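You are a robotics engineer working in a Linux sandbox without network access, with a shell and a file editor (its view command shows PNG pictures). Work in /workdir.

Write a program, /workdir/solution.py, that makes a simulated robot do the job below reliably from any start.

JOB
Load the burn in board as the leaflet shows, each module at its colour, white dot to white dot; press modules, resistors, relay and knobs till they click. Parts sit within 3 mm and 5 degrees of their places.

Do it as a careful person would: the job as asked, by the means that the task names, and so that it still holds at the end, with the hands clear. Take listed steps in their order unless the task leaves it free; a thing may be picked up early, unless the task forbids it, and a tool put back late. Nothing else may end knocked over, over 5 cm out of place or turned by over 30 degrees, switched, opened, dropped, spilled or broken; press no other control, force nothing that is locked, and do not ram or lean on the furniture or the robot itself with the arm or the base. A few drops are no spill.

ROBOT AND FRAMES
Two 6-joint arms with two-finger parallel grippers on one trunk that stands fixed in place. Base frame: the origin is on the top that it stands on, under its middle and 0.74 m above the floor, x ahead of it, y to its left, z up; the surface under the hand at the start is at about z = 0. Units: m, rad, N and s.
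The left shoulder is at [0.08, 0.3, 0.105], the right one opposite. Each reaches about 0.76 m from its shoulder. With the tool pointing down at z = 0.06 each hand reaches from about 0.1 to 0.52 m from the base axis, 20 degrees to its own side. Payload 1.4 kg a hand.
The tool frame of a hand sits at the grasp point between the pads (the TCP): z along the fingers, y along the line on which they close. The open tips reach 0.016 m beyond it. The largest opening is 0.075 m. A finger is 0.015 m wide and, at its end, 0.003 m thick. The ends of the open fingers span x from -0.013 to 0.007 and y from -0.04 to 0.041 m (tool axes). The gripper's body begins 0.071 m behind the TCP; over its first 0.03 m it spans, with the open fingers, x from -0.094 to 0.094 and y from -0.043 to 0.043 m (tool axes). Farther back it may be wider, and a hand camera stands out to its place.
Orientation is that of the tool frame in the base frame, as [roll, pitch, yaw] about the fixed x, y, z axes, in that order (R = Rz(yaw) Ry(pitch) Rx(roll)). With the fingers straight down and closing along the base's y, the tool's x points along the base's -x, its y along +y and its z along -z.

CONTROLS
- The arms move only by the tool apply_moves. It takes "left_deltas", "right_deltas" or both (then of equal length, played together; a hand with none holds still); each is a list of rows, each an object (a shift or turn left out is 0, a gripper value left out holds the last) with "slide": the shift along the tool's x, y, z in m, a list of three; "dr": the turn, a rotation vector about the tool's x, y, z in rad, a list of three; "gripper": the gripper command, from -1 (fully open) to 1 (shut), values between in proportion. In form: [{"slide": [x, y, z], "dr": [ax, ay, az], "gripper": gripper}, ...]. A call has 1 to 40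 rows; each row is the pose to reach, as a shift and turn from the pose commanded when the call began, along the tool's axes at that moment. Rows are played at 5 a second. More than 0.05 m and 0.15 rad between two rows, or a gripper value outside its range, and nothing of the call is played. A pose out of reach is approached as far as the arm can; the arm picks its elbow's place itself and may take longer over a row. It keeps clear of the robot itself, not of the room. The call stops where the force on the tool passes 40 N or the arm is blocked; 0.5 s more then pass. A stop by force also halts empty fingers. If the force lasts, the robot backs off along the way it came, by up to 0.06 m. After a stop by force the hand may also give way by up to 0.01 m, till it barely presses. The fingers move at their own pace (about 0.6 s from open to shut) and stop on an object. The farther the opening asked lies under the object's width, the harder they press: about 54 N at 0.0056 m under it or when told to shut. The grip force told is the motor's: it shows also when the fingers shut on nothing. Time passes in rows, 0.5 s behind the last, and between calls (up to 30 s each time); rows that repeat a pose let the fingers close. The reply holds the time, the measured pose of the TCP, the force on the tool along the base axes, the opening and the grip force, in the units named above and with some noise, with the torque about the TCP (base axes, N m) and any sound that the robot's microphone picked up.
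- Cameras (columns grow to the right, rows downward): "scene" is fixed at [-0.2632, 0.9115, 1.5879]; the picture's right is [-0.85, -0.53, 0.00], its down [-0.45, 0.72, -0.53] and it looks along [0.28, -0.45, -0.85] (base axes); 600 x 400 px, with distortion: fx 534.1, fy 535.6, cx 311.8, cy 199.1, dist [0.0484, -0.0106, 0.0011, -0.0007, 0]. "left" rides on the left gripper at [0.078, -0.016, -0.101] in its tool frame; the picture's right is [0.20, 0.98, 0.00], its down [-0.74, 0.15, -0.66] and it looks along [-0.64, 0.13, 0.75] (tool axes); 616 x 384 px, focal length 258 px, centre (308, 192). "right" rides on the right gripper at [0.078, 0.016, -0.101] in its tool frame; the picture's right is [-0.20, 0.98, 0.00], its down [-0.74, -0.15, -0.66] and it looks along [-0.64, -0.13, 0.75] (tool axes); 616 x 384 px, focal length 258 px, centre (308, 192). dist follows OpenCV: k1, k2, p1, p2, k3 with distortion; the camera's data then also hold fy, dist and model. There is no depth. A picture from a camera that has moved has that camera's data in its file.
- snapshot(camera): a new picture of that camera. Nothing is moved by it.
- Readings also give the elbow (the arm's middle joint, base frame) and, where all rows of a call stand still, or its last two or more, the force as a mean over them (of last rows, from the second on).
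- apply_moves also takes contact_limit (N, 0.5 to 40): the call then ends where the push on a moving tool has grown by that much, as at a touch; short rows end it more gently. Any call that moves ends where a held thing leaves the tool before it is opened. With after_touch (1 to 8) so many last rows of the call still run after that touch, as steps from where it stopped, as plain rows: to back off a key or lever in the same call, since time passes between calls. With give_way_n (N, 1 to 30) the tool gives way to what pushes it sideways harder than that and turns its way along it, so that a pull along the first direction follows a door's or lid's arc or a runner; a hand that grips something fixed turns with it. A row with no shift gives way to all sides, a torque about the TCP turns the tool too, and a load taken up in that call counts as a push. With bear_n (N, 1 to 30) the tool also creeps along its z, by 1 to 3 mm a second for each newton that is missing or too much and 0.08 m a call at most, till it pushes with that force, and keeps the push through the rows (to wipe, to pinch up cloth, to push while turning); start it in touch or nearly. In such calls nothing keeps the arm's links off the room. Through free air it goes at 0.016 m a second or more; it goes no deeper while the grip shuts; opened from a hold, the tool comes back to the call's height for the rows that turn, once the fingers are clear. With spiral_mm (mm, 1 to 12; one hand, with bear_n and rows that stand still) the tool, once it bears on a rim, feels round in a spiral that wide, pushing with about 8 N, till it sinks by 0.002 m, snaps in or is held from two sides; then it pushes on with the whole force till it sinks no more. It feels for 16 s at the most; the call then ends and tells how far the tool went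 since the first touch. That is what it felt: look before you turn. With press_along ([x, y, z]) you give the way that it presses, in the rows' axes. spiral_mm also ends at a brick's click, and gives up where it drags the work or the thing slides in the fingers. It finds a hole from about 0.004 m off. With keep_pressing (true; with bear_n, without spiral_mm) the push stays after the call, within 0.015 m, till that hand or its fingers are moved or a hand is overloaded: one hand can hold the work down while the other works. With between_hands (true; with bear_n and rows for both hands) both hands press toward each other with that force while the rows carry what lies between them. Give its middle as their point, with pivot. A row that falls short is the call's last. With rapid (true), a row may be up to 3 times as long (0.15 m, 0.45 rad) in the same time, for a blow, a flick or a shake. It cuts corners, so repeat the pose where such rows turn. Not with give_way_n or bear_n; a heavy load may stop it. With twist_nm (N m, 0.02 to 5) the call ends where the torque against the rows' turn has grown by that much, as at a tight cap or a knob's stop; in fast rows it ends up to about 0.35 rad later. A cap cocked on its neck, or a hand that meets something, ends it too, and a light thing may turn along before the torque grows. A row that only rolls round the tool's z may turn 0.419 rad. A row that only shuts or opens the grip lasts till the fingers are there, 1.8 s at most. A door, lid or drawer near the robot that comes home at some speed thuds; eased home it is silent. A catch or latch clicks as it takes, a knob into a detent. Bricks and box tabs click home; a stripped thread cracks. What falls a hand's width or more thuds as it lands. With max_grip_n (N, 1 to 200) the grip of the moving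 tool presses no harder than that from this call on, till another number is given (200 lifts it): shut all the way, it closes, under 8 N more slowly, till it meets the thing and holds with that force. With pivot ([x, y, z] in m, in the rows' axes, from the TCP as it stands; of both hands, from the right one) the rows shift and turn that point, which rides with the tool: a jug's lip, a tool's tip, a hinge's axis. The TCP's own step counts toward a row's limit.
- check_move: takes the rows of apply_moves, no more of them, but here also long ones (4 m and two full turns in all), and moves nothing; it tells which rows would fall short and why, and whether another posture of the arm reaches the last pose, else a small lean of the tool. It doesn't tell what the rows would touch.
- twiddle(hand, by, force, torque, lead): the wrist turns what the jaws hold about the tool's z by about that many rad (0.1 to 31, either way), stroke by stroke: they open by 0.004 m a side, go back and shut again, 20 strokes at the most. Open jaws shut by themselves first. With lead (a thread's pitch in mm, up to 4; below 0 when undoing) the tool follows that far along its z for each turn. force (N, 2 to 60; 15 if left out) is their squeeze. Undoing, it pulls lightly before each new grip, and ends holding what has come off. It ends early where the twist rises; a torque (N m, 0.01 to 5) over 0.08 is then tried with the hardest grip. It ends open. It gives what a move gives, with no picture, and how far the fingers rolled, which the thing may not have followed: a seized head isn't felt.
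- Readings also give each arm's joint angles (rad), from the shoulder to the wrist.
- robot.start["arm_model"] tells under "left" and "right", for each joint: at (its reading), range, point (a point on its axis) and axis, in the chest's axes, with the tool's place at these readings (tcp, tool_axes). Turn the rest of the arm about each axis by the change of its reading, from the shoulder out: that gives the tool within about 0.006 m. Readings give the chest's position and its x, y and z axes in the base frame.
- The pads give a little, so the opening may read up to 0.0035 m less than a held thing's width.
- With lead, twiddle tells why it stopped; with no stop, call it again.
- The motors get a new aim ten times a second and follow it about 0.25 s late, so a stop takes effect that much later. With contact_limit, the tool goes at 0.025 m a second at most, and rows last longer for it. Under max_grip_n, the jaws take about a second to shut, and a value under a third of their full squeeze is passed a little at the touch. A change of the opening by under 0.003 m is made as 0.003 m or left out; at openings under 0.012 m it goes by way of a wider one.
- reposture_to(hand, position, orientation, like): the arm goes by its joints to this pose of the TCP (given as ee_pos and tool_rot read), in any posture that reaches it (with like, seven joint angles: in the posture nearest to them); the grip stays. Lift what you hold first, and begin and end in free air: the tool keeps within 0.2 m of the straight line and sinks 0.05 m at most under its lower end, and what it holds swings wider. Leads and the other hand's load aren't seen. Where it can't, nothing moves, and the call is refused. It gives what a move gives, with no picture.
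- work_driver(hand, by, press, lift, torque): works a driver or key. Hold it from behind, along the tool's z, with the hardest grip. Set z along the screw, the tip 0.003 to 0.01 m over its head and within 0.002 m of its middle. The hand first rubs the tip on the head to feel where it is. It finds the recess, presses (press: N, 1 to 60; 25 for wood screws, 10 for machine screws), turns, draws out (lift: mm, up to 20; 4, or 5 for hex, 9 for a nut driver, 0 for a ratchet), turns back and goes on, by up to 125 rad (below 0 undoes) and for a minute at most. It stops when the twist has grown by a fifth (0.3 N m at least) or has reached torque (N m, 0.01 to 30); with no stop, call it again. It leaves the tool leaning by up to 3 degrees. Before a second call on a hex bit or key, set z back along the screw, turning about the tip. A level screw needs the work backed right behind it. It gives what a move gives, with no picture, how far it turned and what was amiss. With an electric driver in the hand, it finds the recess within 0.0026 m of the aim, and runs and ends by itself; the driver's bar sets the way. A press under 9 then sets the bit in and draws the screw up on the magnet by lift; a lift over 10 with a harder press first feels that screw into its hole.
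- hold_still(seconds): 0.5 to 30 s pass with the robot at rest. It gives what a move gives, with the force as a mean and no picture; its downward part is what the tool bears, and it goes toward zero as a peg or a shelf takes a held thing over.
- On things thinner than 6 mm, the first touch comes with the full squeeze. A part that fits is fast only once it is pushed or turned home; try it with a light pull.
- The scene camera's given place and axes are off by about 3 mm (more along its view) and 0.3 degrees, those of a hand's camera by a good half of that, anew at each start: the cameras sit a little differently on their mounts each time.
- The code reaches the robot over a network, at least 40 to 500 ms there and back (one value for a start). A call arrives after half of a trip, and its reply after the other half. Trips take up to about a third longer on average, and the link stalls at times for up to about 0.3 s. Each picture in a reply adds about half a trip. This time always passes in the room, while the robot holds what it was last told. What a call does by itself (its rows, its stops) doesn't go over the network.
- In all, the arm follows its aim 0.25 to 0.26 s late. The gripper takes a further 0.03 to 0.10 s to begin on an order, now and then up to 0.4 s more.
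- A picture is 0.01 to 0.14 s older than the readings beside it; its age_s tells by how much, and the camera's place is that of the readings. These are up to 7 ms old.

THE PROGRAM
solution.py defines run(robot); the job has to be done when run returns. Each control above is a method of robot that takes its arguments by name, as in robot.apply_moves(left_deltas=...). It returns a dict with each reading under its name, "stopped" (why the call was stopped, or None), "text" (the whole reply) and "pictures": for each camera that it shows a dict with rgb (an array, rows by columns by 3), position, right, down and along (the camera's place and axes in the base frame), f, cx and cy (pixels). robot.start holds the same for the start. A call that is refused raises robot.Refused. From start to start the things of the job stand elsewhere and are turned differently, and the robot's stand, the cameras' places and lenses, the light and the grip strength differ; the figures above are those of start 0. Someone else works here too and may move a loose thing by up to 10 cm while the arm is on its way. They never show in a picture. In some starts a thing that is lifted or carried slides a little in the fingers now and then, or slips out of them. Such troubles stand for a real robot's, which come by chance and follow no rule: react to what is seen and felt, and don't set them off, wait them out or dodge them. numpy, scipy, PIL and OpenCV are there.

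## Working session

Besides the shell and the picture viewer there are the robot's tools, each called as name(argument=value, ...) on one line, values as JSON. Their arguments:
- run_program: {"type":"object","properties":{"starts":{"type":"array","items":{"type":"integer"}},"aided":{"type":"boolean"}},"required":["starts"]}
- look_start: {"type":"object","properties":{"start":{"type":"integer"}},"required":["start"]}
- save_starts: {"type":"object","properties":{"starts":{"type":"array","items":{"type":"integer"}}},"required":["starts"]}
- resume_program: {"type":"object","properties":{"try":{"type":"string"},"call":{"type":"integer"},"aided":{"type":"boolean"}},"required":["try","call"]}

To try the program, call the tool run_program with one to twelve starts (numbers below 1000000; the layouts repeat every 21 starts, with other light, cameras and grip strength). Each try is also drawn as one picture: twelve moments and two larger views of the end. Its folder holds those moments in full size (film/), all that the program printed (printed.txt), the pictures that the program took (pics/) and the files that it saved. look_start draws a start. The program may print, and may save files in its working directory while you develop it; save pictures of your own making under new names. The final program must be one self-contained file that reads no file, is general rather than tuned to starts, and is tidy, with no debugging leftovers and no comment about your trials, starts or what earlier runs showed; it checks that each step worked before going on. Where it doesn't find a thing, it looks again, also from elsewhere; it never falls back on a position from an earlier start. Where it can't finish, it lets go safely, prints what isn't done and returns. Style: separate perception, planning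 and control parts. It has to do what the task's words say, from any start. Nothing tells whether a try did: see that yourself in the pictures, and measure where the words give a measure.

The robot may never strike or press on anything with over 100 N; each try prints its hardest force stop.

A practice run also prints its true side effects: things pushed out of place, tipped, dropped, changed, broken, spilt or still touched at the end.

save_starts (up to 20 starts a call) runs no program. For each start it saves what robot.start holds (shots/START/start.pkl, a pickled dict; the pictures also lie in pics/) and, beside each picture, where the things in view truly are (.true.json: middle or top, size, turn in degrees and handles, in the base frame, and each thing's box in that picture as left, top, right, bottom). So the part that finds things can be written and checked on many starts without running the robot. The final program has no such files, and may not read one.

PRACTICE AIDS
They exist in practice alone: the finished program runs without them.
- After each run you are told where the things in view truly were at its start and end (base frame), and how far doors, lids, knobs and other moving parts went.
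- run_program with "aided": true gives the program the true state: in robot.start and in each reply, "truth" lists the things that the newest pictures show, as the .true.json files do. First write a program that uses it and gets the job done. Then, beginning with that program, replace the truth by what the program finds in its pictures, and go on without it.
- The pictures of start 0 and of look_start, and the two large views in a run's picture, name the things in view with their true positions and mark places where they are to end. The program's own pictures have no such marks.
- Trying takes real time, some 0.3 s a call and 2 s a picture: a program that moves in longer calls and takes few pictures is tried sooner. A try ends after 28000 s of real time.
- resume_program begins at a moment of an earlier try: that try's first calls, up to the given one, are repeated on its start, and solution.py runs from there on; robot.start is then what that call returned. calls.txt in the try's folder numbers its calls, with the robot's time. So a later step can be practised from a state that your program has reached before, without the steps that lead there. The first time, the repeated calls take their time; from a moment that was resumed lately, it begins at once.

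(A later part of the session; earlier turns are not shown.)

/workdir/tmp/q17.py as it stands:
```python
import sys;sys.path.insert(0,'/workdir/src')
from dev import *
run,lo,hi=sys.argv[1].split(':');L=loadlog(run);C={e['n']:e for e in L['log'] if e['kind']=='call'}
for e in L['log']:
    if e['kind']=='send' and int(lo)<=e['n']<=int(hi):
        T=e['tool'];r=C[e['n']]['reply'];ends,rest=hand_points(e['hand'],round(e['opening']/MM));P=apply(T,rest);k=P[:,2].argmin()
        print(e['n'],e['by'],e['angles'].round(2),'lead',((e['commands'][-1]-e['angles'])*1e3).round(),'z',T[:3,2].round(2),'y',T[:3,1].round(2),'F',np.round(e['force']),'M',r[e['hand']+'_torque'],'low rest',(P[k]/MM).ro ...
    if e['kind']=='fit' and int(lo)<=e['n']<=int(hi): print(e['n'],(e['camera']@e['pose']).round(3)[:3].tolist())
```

run_program(starts=[55,56,57,58], aided=true)

```text
start 55: the program ran to its end; ended at 3518 s after 1563 calls; force stops 0; side effects: none; picture: runs/020_start55/film.png
truly, at the start (base frame, m): heat sink middle [0.38, -0.255, 0.011], turned -2.0 degrees; heat sink middle [0.552, -0.389, 0.011], turned 94.0 degrees; red hybrid module middle [0.314, 0.261, 0.015], turned 123.0 degrees; blue hybrid module middle [0.143, 0.004, 0.009], turned 66.0 degrees; blue hybrid module middle [0.378, 0.306, 0.015], turned 112.0 degrees; red hybrid module middle [0.473, 0.166, 0.009], turned -8.0 degrees; blue hybrid module middle [0.498, 0.237, 0.015], turned 9.0 degrees; red hybrid module middle [0.463, 0.279, 0.015], turned 101.0 degrees; blue hybrid module middle [0.164, 0.135, 0.009], turned -57.0 degrees; red hybrid module middle [0.302, 0.155, 0.013], turned 140.0 degrees; load resistor middle [0.645, 0.226, 0.006], turned 0.0 degrees; load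 resistor middle [0.084, 0.121, 0.006], turned 104.0 degrees; load resistor middle [0.559, 0.288, 0.006], turned 165.0 degrees; load resistor middle [0.352, 0.212, 0.012], turned 70.0 degrees; push knob middle [0.395, -0.323, 0.009], turned 52.0 degrees; push knob middle [0.201, -0.177, 0.009], turned 143.0 degrees
truly, at the end (base frame, m): heat sink middle [0.362, -0.03, 0.052], turned 90.0 degrees; heat sink middle [0.294, -0.03, 0.052], turned 90.0 degrees; red hybrid module middle [0.294, 0.042, 0.033], turned -90.0 degrees; blue hybrid module middle [0.294, -0.054, 0.033], turned -90.0 degrees; blue hybrid module middle [0.362, 0.042, 0.033], turned -90.0 degrees; red hybrid module middle [0.362, -0.006, 0.033], turned -90.0 degrees; blue hybrid module middle [0.294, -0.006, 0.033], turned -90.0 degrees; red hybrid module middle [0.397, 0.574, 0.011], turned -139.0 degrees; blue hybrid module middle [0.362, -0.054, 0.033], turned -90.0 degrees; red hybrid module middle [0.294, -0.102, 0.033], turned -90.0 degrees; load resistor middle [0.418, -0.102, 0.038], turned 90.0 degrees; load resistor middle [0.418, -0.054, 0.038], turned -91.0 degrees; load resistor middle [0.418, 0.042, 0.038], turned -90.0 degrees; load resistor middle [0.418, -0.006, 0.038], turned 89.0 degrees; push knob middle [0.294, 0.078, 0.056], turned 168.0 degrees; push knob middle [0.362, 0.078, 0.056], turned 132.0 degrees
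calls 1563 pics 374 sim 3518 cpu 438 {'moves': 51, 'tries': 20, 'taps': 1, 'searches': 19} said 21 ['resistor 1: let go for practice', 'resistor 3: let go for practice', 'relay 1: let go for practice'] ['knob 3: let go for practice']

start 56: the program ran to its end; ended at 3754 s after 1493 calls; force stops 0; side effects: none; picture: runs/020_start56/film.png
truly, at the start (base frame, m): heat sink middle [0.384, -0.213, 0.011], turned 0.0 degrees; heat sink middle [0.357, -0.316, 0.011], turned -8.0 degrees; red hybrid module middle [0.348, 0.225, 0.015], turned -90.0 degrees; blue hybrid module middle [0.285, 0.167, 0.015], turned -90.0 degrees; blue hybrid module middle [0.411, 0.225, 0.015], turned 90.0 degrees; red hybrid module middle [0.411, 0.167, 0.015], turned -90.0 degrees; blue hybrid module middle [0.467, 0.179, 0.015], turned -90.0 degrees; red hybrid module middle [0.668, 0.262, 0.009], turned 108.0 degrees; blue hybrid module middle [0.285, 0.225, 0.015], turned -90.0 degrees; red hybrid module middle [0.348, 0.167, 0.015], turned -90.0 degrees; load resistor middle [0.189, 0.069, 0.006], turned 103.0 degrees; load resistor middle [0.528, 0.361, 0.006], turned -39.0 degrees; load resistor middle [0.369, 0.369, 0.006], turned -28.0 degrees; load resistor middle [0.486, 0.096, 0.006], turned -167.0 degrees; push knob middle [0.207, -0.37, 0.009], turned 76.0 degrees; push knob middle [0.19, -0.159, 0.009], turned 63.0 degrees
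truly, at the end (base frame, m): heat sink middle [0.362, -0.03, 0.052], turned 90.0 degrees; heat sink middle [0.293, -0.029, 0.052], turned 90.0 degrees; red hybrid module middle [0.294, -0.102, 0.033], turned -90.0 degrees; blue hybrid module middle [0.294, -0.054, 0.033], turned -90.0 degrees; blue hybrid module middle [0.362, 0.042, 0.033], turned -89.0 degrees; red hybrid module middle [0.362, -0.102, 0.033], turned -90.0 degrees; blue hybrid module middle [0.362, -0.054, 0.033], turned -90.0 degrees; red hybrid module middle [0.294, 0.042, 0.033], turned -90.0 degrees; blue hybrid module middle [0.294, -0.006, 0.033], turned -90.0 degrees; red hybrid module middle [0.362, -0.006, 0.033], turned -90.0 degrees; load resistor middle [0.418, -0.102, 0.038], turned -90.0 degrees; load resistor middle [0.418, 0.042, 0.038], turned -90.0 degrees; load resistor middle [0.418, -0.006, 0.038], turned 90.0 degrees; load resistor middle [0.418, -0.054, 0.038], turned 90.0 degrees; push knob middle [0.362, 0.078, 0.056], turned -52.0 degrees; push knob middle [0.362, -0.138, 0.056], turned 91.0 degrees
calls 1493 pics 388 sim 3754 cpu 518 {'moves': 47, 'tries': 19, 'taps': 0, 'searches': 19} said 20 ['resistor 1: the resistor is not where it was', 'resistor 1: let go for practice', 'resistor 3: let go for practice'] ['not done: knob 3']

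start 57: the program ran to its end; ended at 4916 s after 2140 calls; force stops 0; side effects: none; picture: runs/020_start57/film.png
truly, at the start (base frame, m): heat sink middle [0.483, -0.126, 0.011], turned 95.0 degrees; heat sink middle [0.293, -0.221, 0.011], turned 10.0 degrees; red hybrid module middle [0.304, 0.301, 0.015], turned 44.0 degrees; blue hybrid module middle [0.271, 0.161, 0.015], turned -92.0 degrees; blue hybrid module middle [0.354, 0.374, 0.009], turned 20.0 degrees; red hybrid module middle [0.401, 0.188, 0.015], turned -1.0 degrees; blue hybrid module middle [0.46, 0.153, 0.015], turned -92.0 degrees; red hybrid module middle [0.543, 0.299, 0.009], turned -159.0 degrees; blue hybrid module middle [0.273, 0.219, 0.015], turned -92.0 degrees; red hybrid module middle [0.334, 0.158, 0.015], turned -92.0 degrees; load resistor middle [0.48, 0.039, 0.006], turned 5.0 degrees; load resistor middle [0.206, 0.024, 0.006], turned -109.0 degrees; load resistor middle [0.271, 0.389, 0.006], turned -164.0 degrees; load resistor middle [0.498, 0.22, 0.01], turned 21.0 degrees; push knob middle [0.214, -0.045, 0.009], turned 142.0 degrees; push knob middle [0.448, -0.352, 0.009], turned 76.0 degrees
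truly, at the end (base frame, m): heat sink middle [0.362, -0.031, 0.052], turned -90.0 degrees; heat sink middle [0.294, -0.029, 0.052], turned 90.0 degrees; red hybrid module middle [0.362, -0.006, 0.033], turned -90.0 degrees; blue hybrid module middle [0.362, -0.054, 0.033], turned -90.0 degrees; blue hybrid module middle [0.362, 0.042, 0.033], turned -90.0 degrees; red hybrid module middle [0.362, -0.102, 0.033], turned -90.0 degrees; blue hybrid module middle [0.294, -0.006, 0.033], turned -90.0 degrees; red hybrid module middle [0.294, 0.042, 0.033], turned -90.0 degrees; blue hybrid module middle [0.294, -0.054, 0.033], turned -90.0 degrees; red hybrid module middle [0.294, -0.102, 0.033], turned -90.0 degrees; load resistor middle [0.418, -0.102, 0.038], turned -90.0 degrees; load resistor middle [0.418, -0.054, 0.038], turned -90.0 degrees; load resistor middle [0.418, -0.006, 0.038], turned -91.0 degrees; load resistor middle [0.418, 0.042, 0.038], turned 90.0 degrees; push knob middle [0.244, -0.018, 0.008], turned 179.0 degrees; push knob middle [0.362, -0.138, 0.056], turned 105.0 degrees
calls 2140 pics 618 sim 4916 cpu 756 {'moves': 39, 'tries': 35, 'taps': 0, 'searches': 26} said 34 ['resistor 1: let go for practice', 'resistor 3: the resistor is not where it was', 'resistor 3: let go for practice'] ['not done: relay 1, knob 4']

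start 58: the program ran to its end; ended at 1082 s after 595 calls; force stops 0; side effects: none; picture: runs/020_start58/film.png
truly, at the start (base frame, m): heat sink middle [0.332, -0.258, 0.011], turned 5.0 degrees; heat sink middle [0.37, -0.369, 0.011], turned 3.0 degrees; red hybrid module middle [0.298, 0.175, 0.015], turned -90.0 degrees; blue hybrid module middle [0.091, 0.031, 0.009], turned -36.0 degrees; blue hybrid module middle [0.361, 0.175, 0.015], turned 90.0 degrees; red hybrid module middle [0.361, 0.117, 0.015], turned -90.0 degrees; blue hybrid module middle [0.431, 0.042, 0.009], turned 96.0 degrees; red hybrid module middle [0.424, 0.175, 0.015], turned 90.0 degrees; blue hybrid module middle [0.066, 0.148, 0.009], turned -138.0 degrees; red hybrid module middle [0.298, 0.117, 0.015], turned -90.0 degrees; load resistor middle [0.312, 0.267, 0.01], turned -1.0 degrees; load resistor middle [0.427, -0.019, 0.006], turned -83.0 degrees; load resistor middle [0.437, -0.068, 0.006], turned -157.0 degrees; load resistor middle [0.13, -0.072, 0.006], turned 100.0 degrees; push knob middle [0.132, -0.144, 0.009], turned -12.0 degrees; push knob middle [0.267, -0.452, 0.009], turned 56.0 degrees
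truly, at the end (base frame, m): heat sink middle [0.332, -0.258, 0.011], turned 5.0 degrees; heat sink middle [0.37, -0.369, 0.011], turned 3.0 degrees; red hybrid module middle [0.299, 0.175, 0.015], turned -90.0 degrees; blue hybrid module middle [0.091, 0.031, 0.009], turned -36.0 degrees; blue hybrid module middle [0.363, 0.175, 0.015], turned 90.0 degrees; red hybrid module middle [0.362, 0.117, 0.015], turned -90.0 degrees; blue hybrid module middle [0.431, 0.042, 0.009], turned 96.0 degrees; red hybrid module middle [0.425, 0.175, 0.015], turned 90.0 degrees; blue hybrid module middle [0.066, 0.148, 0.009], turned -138.0 degrees; red hybrid module middle [0.299, 0.117, 0.015], turned -90.0 degrees; load resistor middle [0.368, -0.152, 0.038], turned -90.0 degrees; push knob middle [0.131, -0.145, 0.009], turned -12.0 degrees; push knob middle [0.267, -0.452, 0.009], turned 56.0 degrees; push knob middle [0.439, -0.113, 0.009], turned -114.0 degrees; relay middle [0.078, -0.186, 0.011], turned 98.0 degrees; arc lamp middle [0.243, -0.7, 0.02], turned -90.0 degrees
calls 595 pics 68 sim 1082 cpu 148 {'moves': 18, 'tries': 4, 'taps': 0, 'searches': 3} said 215 ['resistor 1: let go for practice', 'resistor 3: let go for practice', 'resistor 3: no clear way for the right arm'] ['not done: relay 1, blue module 1, red module 1, blue module 2, red mod']
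```

```bash
cd /workdir; cat > tmp/dg.sh <<'E'
#!/bin/bash
# dg.sh run lo hi : compact diag
awk -v a=${2:-0} -v b=${3:-99999} '$1>=a && $1<=b' runs/$1/diag.txt | grep -v "lined up\|survey\|call apply\|pressed" | sed 's/ SAID//; s/ the / /g; s/pick /P /; s/down at/D/; s/ cost / c/; s/ final / f/; s/let go for practice/DROP/; s/ tilt / t/; s/ module/M/g; s/resistor/R/g; s/is not where it was/GONE/; s/: clicked 1 home 1/ OK/; s/ at / /; s/  */ /g; s/0\.\([0-9][0-9][0-9]\)/\1/g; s/ [lh][01]\.[0-9][0-9][+-].*//' | cut -c1-70 | uniq | paste -sd'|'
E
chmod +x tmp/dg.sh; for s in 55 56; do echo == $s; tmp/dg.sh 020_start$s | cut -c1-4300; done; echo; tmp/dg.sh 020_start58 | cut -c1-1700
```

```text
== 55
60 P R left 553 282 005 t20>20 w28 c5.4 f0|65 D 405 225|71 P R left 405 227 010 t45>35 w28 c3.6 f0|76 D 405 225|82 P R left 405 227 020 t10>10 w12 c1.6 f1|87 R 1: DROP|91 search R -> 4|91 no plan R [639 218 006]|102 P R left 419 213 020 t10>10 w28 c1.6 f1|120 R 1 OK|120 no plan R [639 218 006]|126 P R left 345 207 011 t0>0 w28 c5.2 f0|131 D 275 205|140 P R left 274 202 011 t35>45 w28 c3.6 f0|145 D 210 -035|156 P R right 210 -034 014 t10>10 w12 c1.7 f1|178 R 2 OK|178 no plan R [639 218 006]|189 P R left 075 117 006 t30>50 w28 c3.4 f0|194 D 210 -035|201 P R right 211 -034 014 t5>5 w12 c1.5 f1|205 R 3: DROP|209 search R -> 4|209 no plan R [639 218 006]|217 P R right 280 -198 006 t0>0 w28 c5.1 f0|222 D 185 060|231 P R right 185 054 007 t45>35 w28 c3.5 f0|236 D 290 -340|243 P R right 290 -341 013 t5>5 w12 c1.5 f1|266 R 3 OK|266 no plan R [639 218 006]|276 P blueM left 493 230 012 t0>0 w26 c1.6 f0|281 D 275 205|290 P R left 637 222 004 t45>45 w28 c8.7 f0|295 D 390 410|302 P R left 393 411 006 t30>50 w28 c3.3 f0|307 D 185 060|317 P R right 189 062 014 t0>0 w12 c1.4 f1|350 tap True|350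 R 4: clicked 0 home 1|360 P relay right 480 -090 010 t20>20 w32 c4.7 f0|365 D 420 -415|377 P relay right 419 -410 010 t40>40 w22 c3.1 f0|382 D 290 -340|389 P relay right 289 -338 015 t0>0 w22 c1.4 f1|394 relay 1: DROP|398 search relay -> 1|407 P relay right 307 -301 011 t15>15 w22 c5.1 f0|412 D 315 -210|421 P relay right 313 -209 010 t45>35 w22 c3.2 f0|426 D 290 -340|433 P relay right 290 -340 015 t0>0 w22 c1.4 f1|456 relay 1 OK|464 P blueM left 372 301 012 t0>0 w40 c2.0 f1|469 blueM 1: DROP|473 search blueM -> 4|479 P blueM left 376 268 012 t0>0 w40 c2.0 f1|497 blueM 1 OK|507 P redM left 308 256 013 t0>0 w26 c3.5 f0|512 D 185 060|521 P redM right 185 061 009 t5>5 w26 c2.0 f1|525 redM 1: DROP|530 search redM -> 4|539 P redM left 465 158 006 t5>5 w26 c2.1 f1|562 redM 1 OK|572 P blueM right 158 132 010 t5>5 w26 c2.1 f1|594 blueM 2 OK|603 P redM right 296 149 015 t9>5 w40 c2.4 f1|626 redM 2 OK|635 P redM left 458 272 013 t0>0 w40 c2.0 f1|640 redM 3: DROP|696 search redM -> 3|705 P redM left 204 070 009 t45>35 w40 c1.8 f0|710 D 270 400|718 P redM left 270 398 013 t25>25 w40 c5.3 f0|723 D 290 275|731 P redM left 288 278 019 t35>45 w40 c3.8 f0|736 D 200 000|744 P redM left 201 -001 009 t0>0 w40 c1.9 f1|768 redM 3 OK|774 P blueM left 275 208 013 t5>5 w40 c1.8 f1|779 blueM 3: DROP|796 search blueM -> 4|801 blueM 3: blueM GONE|804 blueM 3: blueM GONE|808 blueM 3: blueM GONE|814 search blueM -> 4|816 blueM 3: blueM GONE|847 search blueM -> 4|850 blueM 3: blueM GONE|894 search blueM -> 4|902 P blueM right 215 137 013 t12>30 w40 c5.6 f0|907 D 200 000|918 P blueM left 199 -002 013 t45>35 w40 c3.7 f0|923 D 320 245|930 P blueM left 321 246 014 t0>0 w26 c1.9 f1|948 blueM 3 OK|958 P blueM right 133 -000 008 t5>5 w26 c3.5 f0|959 D 155 030|959 blueM 4: no clear way for right arm|964 D 155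 030|972 P blueM left 155 029 008 t5>5 w26 c2.2 f1|994 blueM 4 OK|1046 search redM -> 3|1046 redM 4: no redM is found within reach|1098 search redM -> 3|1098 redM 4: no redM is found within reach|1150 search redM -> 3|1150 redM 4: no redM is found within reach|1202 search redM -> 3|1202 redM 4: no redM is found within reach|1254 search redM -> 3|1254 redM 4: no redM is found within reach|1294 search redM -> 4|1307 P redM right 351 -109 032 t3>0 w40 c5.8 f1|1341 redM 4 OK|1349 P heat sink right 367 -265 009 t5>5 w30 c1.5 f1|1352 heat sink 1: DROP|1356 search heat sink -> 2|1363 P heat sink right 362 -265 009 t20>20 w30 c1.8 f1|1387 heat sink 1: clicked 0 home 1 B0.78/703 s0.87+0.3|1395 P heat sink right 539 -398 011 t5>5 w30 c1.6 f1|1419 heat sink 2: clicked 0 home 1 B0.78/594 s0.80+0.5|1426 P knob right 189 -183 009 t5>5 w16 c1.7 f1|1431 knob 1: DROP|1435 search knob -> 4|1443 P knob right 178 -136 008 t35>45 w16 c3.4 f0|1448 D 155 -010|1456 P knob left 156 -009 009 t0>0 w16 c1.5 f1|1473 knob 1 OK|1480 P knob right 304 -404 009 t0>0 w16 c1.5 f1|1494 knob 2 OK|1501 P knob right 380 -331 009 t0>0 w16 c1.6 f1|1506 knob 3: DROP|1510 search knob -> 4|1520 P knob right 490 -203 009 t5>5 w16 c1.5 f1|1534 knob 3 OK|1543 P knob right 282 -466 009 t0>0 w16 c1.5 f1|1562 knob 4 OK
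== 56
56 R 1: R GONE|61 search R -> 4|70 P R left 382 426 005 t40>40 w28 c3.6 f0|75 D 290 270|83 P R left 289 272 020 t10>10 w12 c1.6 f1|88 R 1: DROP|92 search R -> 4|102 P R left 530 348 003 t40>40 w28 c3.7 f0|107 D 460 260|117 P R left 459 263 019 t10>10 w12 c1.6 f1|129 R 1 OK|137 P R left 337 246 020 t10>10 w28 c2.0 f1|152 R 2 OK|159 P R left 486 090 005 t40>40 w28 c3.7 f0|164 D 155 135|180 P R right 159 142 015 t15>15 w12 c1.6 f1|185 R 3: DROP|190 search R -> 4|203 P R left 259 165 020 t30>50 w12 c3.7 f0|208 D 155 -070|215 P R right 157 -069 015 t5>5 w12 c1.6 f1|235 R 3 OK|242 P R left 191 065 007 t0>0 w28 c4.9 f0|247 D 290 270|255 P R left 288 270 011 t35>45 w28 c3.4 f0|260 D 155 -070|268 P R right 155 -067 016 t5>5 w28 c1.3 f1|284 R 4 OK|292 P relay right 479 -103 011 t15>15 w22 c4.6 f0|297 D 495 -415|307 P relay right 495 -415 011 t45>35 w22 c3.2 f0|312 D 280 -415|320 P relay right 281 -412 016 t0>0 w22 c1.4 f1|324 relay 1: DROP|328 search relay -> 1|337 P relay right 285 -408 016 t0>0 w22 c1.4 f1|352 relay 1 OK|360 P blueM left 289 220 014 t5>5 w40 c2.0 f1|365 blueM 1: DROP|370 search blueM -> 4|376 P blueM left 414 216 013 t5>5 w40 c2.0 f1|393 blueM 1 OK|400 P redM left 350 219 013 t5>5 w26 c2.4 f1|405 redM 1: DROP|409 search redM -> 4|416 P redM left 351 160 014 t0>0 w40 c2.5 f1|437 redM 1 OK|444 P blueM left 469 172 014 t5>5 w26 c2.4 f1|468 blueM 2 OK|474 P redM left 411 158 013 t0>0 w26 c3.5 f0|479 D 155 -070|486 P redM right 154 -068 009 t0>0 w40 c2.0 f1|501 redM 2 OK|514 P redM left 666 249 002 t39>45 w26 c6.8 f0|519 D 395 385|525 P redM left 398 388 008 t0>0 w40 c3.4 f0|530 D 165 135|537 P redM left 163 137 009 t0>0 w40 c2.0 f1|542 redM 3: DROP|546 search redM -> 4|555 P redM left 235 137 008 t35>45 w40 c2.1 f0|560 D 500 390|572 P redM left 494 389 012 t15>15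 w40 c5.1 f0|577 D 305 255|584 P redM left 303 254 019 t35>45 w40 c3.8 f0|589 D 155 -070|600 P redM left 153 -075 008 t10>10 w26 c3.1 f1|615 redM 3 OK|623 P blueM left 312 181 020 t15>15 w40 c5.5 f0|628 D 165 135|629 blueM 3: left arm fell short: row 28 (row 28: arm would meet robot|638 P blueM left 166 134 013 t45>35 w40 c3.7 f0|643 D 380 220|649 P blueM left 382 222 013 t0>0 w40 c1.8 f1|653 blueM 3: DROP|657 search blueM -> 4|665 P blueM left 442 195 025 t8>5 w26 c5.2 f0|670 D 275 390|678 P blueM left 272 393 020 t35>45 w26 c3.8 f0|683 D 275 390|691 P blueM left 272 390 008 t0>0 w40 c1.9 f1|711 blueM 3 OK|719 P blueM left 299 160 014 t5>5 w40 c2.7 f1|745 blueM 4 OK|754 P redM left 356 118 008 t5>5 w40 c4.0 f0|759 D 155 -070|766 P redM right 154 -066 009 t0>0 w40 c1.9 f1|781 redM 4 OK|790 P heat sink right 377 -223 009 t5>5 w30 c1.5 f1|793 heat sink 1: DROP|797 search heat sink -> 2|806 P heat sink right 373 -204 009 t20>20 w30 c2.2 f1|830 heat sink 1: clicked 0 home 1 B0.69/624 s0.77+0.7|838 P heat sink right 349 -326 009 t5>5 w30 c1.4 f1|860 heat sink 2: clicked 0 home 1 B0.72/491 s0.77+0.7|869 P knob left 187 -164 009 t5>5 w16 c1.7 f1|874 knob 1: DROP|930 search knob -> 4|932 no plan knob [417 053 033]|941 P knob right 196 -377 009 t5>5 w16 c1.8 f1|986 knob 1 OK|989 no plan knob [417 053 033]|1001 P knob right 446 -391 008 t0>0 w16 c1.5 f1|1016 knob 2 OK|1019 no plan knob [417 053 033]|1032 P knob right 564 -432 008 t10>10 w16 c2.0 f1|1036 knob 3: DROP|1091 search knob -> 3|1093 no plan knob [417 053 033]|1093 knob 3: no knob is found within reach|1128 search knob -> 3|1132 knob 3: knob GONE|1163 search knob -> 3|1165 no plan knob [0.42 056 034]|1165 knob 3: no knob is found within reach|1214 search knob -> 3|1219 knob 4: knob GONE|1267 search knob -> 3|1275 P knob right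 283 -038 071 t3>0 w16 c1.5 f1|1298 knob 4 OK|1323 search knob -> 4|1325 no plan knob [0.42 056 034]|1325 knob 3: no knob is found within reach|1386 search knob -> 3|1438 search knob -> 3|1438 knob 3: no knob is found within reach|1491 search knob -> 3|1491 knob 3: no knob is found within reach|1493 not done: knob 3

59 P R left 325 260 012 t30>45 w28 c3.6 f0|64 D 170 -035|75 P R right 172 -033 015 t5>5 w12 c1.4 f1|79 R 1: DROP|83 search R -> 4|93 P R left 188 -028 013 t10>10 w12 c1.8 f1|117 R 1 OK|127 P R right 432 -032 006 t20>20 w28 c5.2 f0|132 D 170 -035|139 P R right 169 -035 007 t45>35 w28 c3.5 f0|144 D 170 -135|150 P R right 169 -135 013 t0>0 w28 c1.5 f1|167 R 2 OK|176 P R left 131 -074 007 t0>0 w28 c4.9 f0|181 D 385 215|189 P R left 385 214 011 t35>45 w28 c3.4 f0|195 D 155 -030|202 P R right 156 -022 015 t0>0 w28 c1.3 f1|207 R 3: DROP|211 search R -> 4|218 P R right 186 -027 008 t0>0 w28 c5.5 f0|219 D 155 090|219 R 3: no clear way for right arm|224 D 170 -135|235 P R left 172 -139 006 t15>15 w28 c5.1 f0|240 D 250 165|249 P R left 248 168 012 t35>45 w28 c3.4 f0|254 D 155 -030|261 P R right 156 -022 015 t0>0 w28 c1.3 f1|284 R 3 OK|295 P R left 437 -081 005 t40>40 w28 c4.9 f0|300 D 250 165|311 P R right 251 170 020 t5>5 w12 c1.7 f1|332 R 4 OK|334 relay 1: relay GONE|344 P relay right 502 -413 009 t40>40 w22 c3.3 f0|350 D 170 -135|357 P relay right 169 -137 016 t0>0 w22 c1.4 f1|361 relay 1: DROP|365 search relay -> 1|368 relay 1: right arm fell short: row 27 (row 27: arm would meet robo|371 relay 1: right arm fell short: row 9 (row 9: arm would meet robot'|373 relay 1: right arm fell short: row 9 (row 9: arm would meet robot'|376 relay 1: left arm fell short: row 29 (row 29: arm would meet robot|385 P relay left 077 -186 011 t30>50 w22 c5.4 f0|385 relay 1: left arm fell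 short: row 1 (row 1: arm would meet robot's|386 blueM 1: left arm fell short: row 1 (row 1: arm would meet robot's|387 blueM 1: left arm fell short: row 1 (row 1: arm would meet robot's|388 blueM 1: left arm fell s
```

```bash
cd /workdir; wc -l src/*.py; python tmp/q17.py 020_start58:376:388
```

```text
    73 src/dev.py
    94 src/devwrap.py
    35 src/exp1.py
    34 src/exp2.py
    27 src/exp3.py
    16 src/exp4.py
    64 src/exp5.py
    27 src/exp6.py
    17 src/exp7.py
    21 src/exp8.py
    21 src/exp9.py
    80 src/explib.py
    22 src/fake.py
   282 src/p1_geometry.py
   255 src/p2_models.py
   170 src/p3_kinematics.py
   252 src/p4_vision.py
   114 src/p5_perceive.py
   463 src/p5b_parts.py
   128 src/p6_paths.py
   276 src/p7_grips.py
   201 src/p8_arm.py
   569 src/p9_job.py
  3241 total
376 follow [-1.34  0.61  1.3   1.06 -0.66 -1.55] lead [-15.  26. -10. -22. -22. -24.] z [-0.54 -0.3  -0.79] y [ 0.22 -0.95  0.21] F [-0.  6. -1.] M [0.04, -0.02, 0.06] low rest [  97. -151.   68.]
377 follow [-1.34  0.61  1.21  1.14 -0.66 -1.56] lead [  1.  -5. -17.  32.   9.   6.] z [-0.54 -0.31 -0.79] y [ 0.21 -0.95  0.23] F [-1.  4. -2.] M [-0.04, -0.05, 0.06] low rest [  98. -156.   91.]
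379 follow [-1.22  0.71  1.3   1.06 -0.61  1.41] lead [ 10.  25.  15. -21.  21.  19.] z [-0.48 -0.28 -0.83] y [-0.19  0.96 -0.22] F [-1.  1.  3.] M [-0.06, 0.02, -0.04] low rest [ 187. -114.   56.]
380 [[0.047, -0.001, -0.999, 0.077], [0.999, 0.0, 0.047, -0.186], [0.0, -1.0, 0.001, 0.011]]
381 follow [-1.21  0.72  1.3   1.04 -0.65  1.39] lead [  7.  48.  21. -44.  65.   5.] z [-0.51 -0.3  -0.8 ] y [-0.18  0.95 -0.23] F [-0.  2.  8.] M [-0.04, -0.03, 0.02] low rest [ 188. -117.   48.]
382 nudge [-1.21  0.73  1.31  1.03 -0.67  1.4 ] lead [ -1.  79.  -6. -52. 106.  20.] z [-0.53 -0.3  -0.8 ] y [-0.19  0.95 -0.23] F [-2. 10. 10.] M [-0.19, -0.1, 0.02] low rest [ 186. -117.   45.]
383 nudge [-1.21  0.73  1.3   1.03 -0.67  1.4 ] lead [ -1.  74.   1. -59. 107.  34.] z [-0.53 -0.3  -0.8 ] y [-0.19  0.95 -0.23] F [-1.  9.  9.] M [-0.2, -0.09, 0.01] low rest [ 187. -118.   45.]
384 nudge [-1.21  0.74  1.29  1.03 -0.67  1.4 ] lead [  2.  71.   6. -52. 107.  37.] z [-0.53 -0.3  -0.79] y [-0.19  0.95 -0.23] F [-2.  9.  8.] M [-0.29, -0.12, -0.03] low rest [ 186. -120.   44.]
385 follow [-1.21  0.74  1.29  1.03 -0.68  1.4 ] lead [ -6.  49.  60. -85.  90.  18.] z [-0.53 -0.3  -0.79] y [-0.19  0.95 -0.23] F [-1.  7.  6.] M [-0.17, -0.1, 0.04] low rest [ 186. -120.   45.]
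386 follow [-1.21  0.74  1.29  1.03 -0.68  1.4 ] lead [ -2. -38. -85.  98.  10.   2.] z [-0.54 -0.3  -0.79] y [-0.2   0.95 -0.23] F [-2.  7.  7.] M [-0.18, -0.1, 0.02] low rest [ 186. -120.   45.]
387 follow [-1.21  0.74  1.29  1.03 -0.68  1.4 ] lead [ -2. -37. -86.  99.   7.   1.] z [-0.54 -0.3  -0.79] y [-0.2   0.95 -0.23] F [-1.  6.  6.] M [-0.15, -0.07, 0.02] low rest [ 186. -120.   45.]
388 follow [-1.21  0.74  1.29  1.03 -0.68  1.4 ] lead [ -1. -36. -88. 101.   6.  -0.] z [-0.54 -0.3  -0.79] y [-0.2   0.95 -0.23] F [-2.  6.  6.] M [-0.15, -0.07, 0.01] low rest [ 186. -120.   45.]
```

```bash
cd /workdir; cat src/p8_arm.py
```

```text
# ======================================================================================
# Control: one arm
# ======================================================================================

SOUNDS = {"snap": 1, "click": 1, "pop": -1}


class Trouble(Exception):
    """A step did not go as planned."""
    weight = 1


class Stuck(Trouble):
    """Nothing can be done for a seat as things stand."""
    weight = 3


def read_pose(reply, hand):
    return pose(Rotation.from_euler("xyz", reply[hand + "_tool_rot"]).as_matrix(), reply[hand + "_ee_pos"])


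class Arm:
    """Moves one arm through its joints, making up for their friction and their softness."""

    STIFFNESS = np.array([80.0, 80, 80, 10, 10, 10])
    JERK = np.array([2.0, 3, 3, 2.5, 2.5, 2.5]) * 1e-3
    BACKLASH = 3e-3

    def __init__(self, robot, hand):
        self.robot, self.hand = robot, hand
        self.calibration = Calibration(hand)
        self.friction = np.array([6.5, 17, 16, 12.5, 13, 10.5]) * 1e-3
        self.sag = np.array([0, -2, -3, 0, 0, 0]) * 1e-3
        self.angles = joint_angles(hand, read_pose(robot.start, hand))
        self.sense = np.zeros(6)
        self.command, self.astray, self.partner = self.angles, True, None
        self.mounts = []
        self.mount, self.gain = CAMERA_MOUNT[hand], np.ones(3)
        self.clicks = 0
        self.read(robot.start)

    @property
    def tool(self):
        return self.calibration.tool(self.angles, self.sense)

    def read(self, reply, by_way_of=()):
        self.reading = read_pose(reply, self.hand)
        for angles in [*by_way_of, joint_angles(self.hand, self.reading)]:
            self.sense = np.clip(self.sense + (angles - self.angles) / self.BACKLASH, -1, 1)
            self.angles = angles
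        self.opening = reply[self.hand + "_opening"]
        self.clicks += sum(SOUNDS.get(word, 0) for word in re.findall(r"\w+", str(reply.get("heard"))))

    def snapshot(self):
        """A picture from the hand's camera."""
        picture = self.robot.snapshot(camera=self.hand)["pictures"][self.hand]
        told = camera_pose(picture)
        self.mounts.append(to_vector(inverse(self.reading @ CAMERA_MOUNT[self.hand]) @ told))
        given = CAMERA_MOUNT[self.hand] @ from_vector(np.median(self.mounts, axis=0))
        return HandView(picture, self, joint_angles(self.hand, told @ inverse(given)))

    def take_command(self):
        """Sets the commanded pose to the present one, so that it is known exactly."""
        reading = chain(self.hand, np.clip(self.angles, JOINT_LOW + 0.02, JOINT_HIGH - 0.02))[0]
        try:
            self.read(self.robot.reposture_to(hand=self.hand, position=reading[:3, 3].tolist(),
                                              orientation=Rotation.from_matrix(reading[:3, :3]).as_euler("xyz").tolist()))
        except self.robot.Refused:
            return
        self.command, self.astray = joint_angles(self.hand, reading), False

    def halt(self, reply):
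        """Takes note of a move that was cut short; a stop resets the commands of both arms."""
        for arm in (self, self.partner) if reply["stopped"] else (self,):
            arm.read(reply)
            arm.command, arm.astray = arm.angles.copy(), True

    def send(self, commands, opening=None, by_way_of=()):
        """Plays a row for each set of commanded joint angles."""
        commands = np.clip(commands, JOINT_LOW + 0.003, JOINT_HIGH - 0.003)
        for first in range(0, len(commands), 40):
            batch = commands[first:first + 40]
            moves = to_vector(inverse(chain(self.hand, self.command)[0]) @ chain(self.hand, batch)[0])
            rows = [{"slide": move[:3].tolist(), "dr": move[3:].tolist()} for move in moves]
            if opening is not None:
                rows[0]["gripper"] = float(np.clip(1 - 2 * opening / WIDEST, -1, 1))
            try:
                reply = self.robot.apply_moves(**{self.hand + "_deltas": rows})
            except self.robot.Refused as refusal:
                raise Trouble(f"a move of the {self.hand} arm was refused: {refusal}")
            short = " ".join(str(value) for name, value in reply.items() if "out of reach" in name)
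            if reply["stopped"] or short:
                self.halt(reply)
                self.calibration.shunned += [batch[min(int(row), len(batch)) - 1] for row in re.findall(r"row (\d+)", short)[:1]]
                if "left the tool" in str(reply["stopped"]):
                    raise Trouble(f"the part has slipped from the {self.hand} hand")
                raise Trouble(f"the {self.hand} arm fell short: {reply['stopped'] or short}")
            self.read(reply, by_way_of if first + 40 >= len(commands) else ())
            self.command = batch[-1]

    def lead(self, direction):
        """How far the command has to run ahead of the joints for them to turn this way."""
        return self.sag + self.friction * direction

    def follow(self, path, pace, opening):
        """Goes along closely spaced joint angles and eases to a stop; a pace of 1 is the fastest."""
        directions, direction = [], np.zeros(6)
        for step in np.diff(path, axis=0):
            share = np.abs(step) / max(np.abs(step).max(), 1e-9)
            direction = np.where(share > 0, np.sign(step) * np.minimum(share * 40, 1), direction)
            directions.append(direction)
        commands = path[1:] + self.lead(np.array(directions))
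        commands = np.vstack([self.command, path[0] + self.lead(0.7 * directions[0]), commands])
        tools = chain(self.hand, commands)[0]
        distance, angle = gap(tools[:-1], tools[1:])
        planned = chain(self.hand, path)[0]
        travel, swing = gap(planned[:-1], planned[1:])
        slow = np.r_[0, np.maximum(travel / 0.04, swing / 0.12)] / pace
        rows = np.r_[0, np.cumsum(np.maximum(np.maximum(distance / 0.044, angle / 0.135), slow) + 1e-9)]
        braking = min(1.0, rows[-1] / 2)
        count = int(np.ceil(rows[-1] + braking))
        times = np.arange(1, count + 1) * (rows[-1] + braking) / count
        late = np.maximum(times - (rows[-1] - braking), 0)
        marks = times - late ** 2 / (4 * braking)
        commands = np.array([np.interp(marks, rows, joint) for joint in commands.T]).T
        self.send(np.vstack([commands, commands[[-1, -1]]]), opening, path[1:-1])

    def fly(self, path, pace=1.0, opening=None):
        """Follows a route through free air."""
        if self.astray:
            self.take_command()
        self.follow(path, pace, opening)

    def glide(self, target, pace=0.4, opening=None):
        """Moves the tool straight to a pose."""
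        path = tool_line(self.calibration, self.tool, target)
        if joint_room(path).min() < 0:
            raise Trouble(f"the {self.hand} arm cannot reach there")
        backlash = -self.calibration.terms[2] * np.clip((path[-1] - path[0]) / self.BACKLASH, -1, 1)
        self.follow(path + np.linspace(self.angles - path[0], backlash, len(path)), pace, opening)

    def set_fingers(self, opening):
        self.send(np.tile(self.command, (3, 1)), opening)

    def strain(self, point, force):
        """The extra command with which the arm pushes straight down at a point."""
        return point_jacobian(self.hand, self.angles, point) @ -UP * force / self.STIFFNESS

    def ease_to(self, command):
        distance, angle = gap(*chain(self.hand, np.array([self.command, command]))[0])
        rows = 2 + int(max(distance / 0.025, angle / 0.08))
        self.send(np.vstack([np.linspace(self.command, command, rows + 1)[1:], command, command]))

    def press(self, point, rest, most):
        """Pushes down at a point, harder and harder until something clicks, and eases back to the command rest."""
        clicks = self.clicks
        with contextlib.suppress(Trouble):
            for force in np.arange(12, most + 1, 5.5):
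                if self.clicks == clicks:
                    self.ease_to(rest + self.strain(point, force))
            self.ease_to(rest)

    def rise(self, height):
        """Lifts the tool straight up, as far as the joints allow."""
        for lift in height * np.array([1, 0.6, 0.3]):
            if joint_room(tool_line(self.calibration, self.tool, shift(z=lift) @ self.tool)).min() > 0:
                return self.glide(shift(z=lift) @ self.tool, 0.3)

    def nudge(self, change):
        """Turns some joints a little and leaves the others without strain."""
        direction = np.sign(change)
        change = change - self.calibration.terms[2] * (direction - self.sense) * np.abs(direction)
        ahead = (self.command - self.angles - self.sag) * direction
        lead = self.sag + direction * np.clip(ahead, self.friction, 3 * self.friction)
        self.send(np.tile(self.angles + change + lead, (2, 1)))

    def settle(self, target, points, tolerance, tries=6, upward=0.5):
        """Steers until points that ride with the tool are within tolerance of where the target puts them.

        Every joint that turns jerks a little, so each step uses only those that are worth it.
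        """
        weights = np.array([1, 1, upward])
        for _ in range(tries):
            tool = self.tool
            now = apply(tool, points)
            miss = (apply(target, points) - now) * weights
            twist = to_vector(target @ inverse(tool))[3:] * 0.02
            if np.linalg.norm(miss, axis=1).max() < tolerance:
                return True
            J = (point_jacobian(self.hand, self.angles, now) * weights).swapaxes(1, 2).reshape(-1, 6)
            J = np.vstack([J / len(points) ** 0.5, chain(self.hand, self.angles)[2].T * 0.02])
            wanted = np.r_[miss.ravel() / len(points) ** 0.5, twist]
            options = []
            for used in itertools.product((0, 1), repeat=6):
                change = np.linalg.solve((J * used).T @ (J * used) + np.eye(6) * 1e-4, (J * used).T @ wanted)
                left = np.square(wanted - J @ change).sum() + np.square(J * used * self.JERK).sum()
                options.append((left, change))
            self.nudge(min(options[1:], key=lambda option: option[0])[1])
        return False
```

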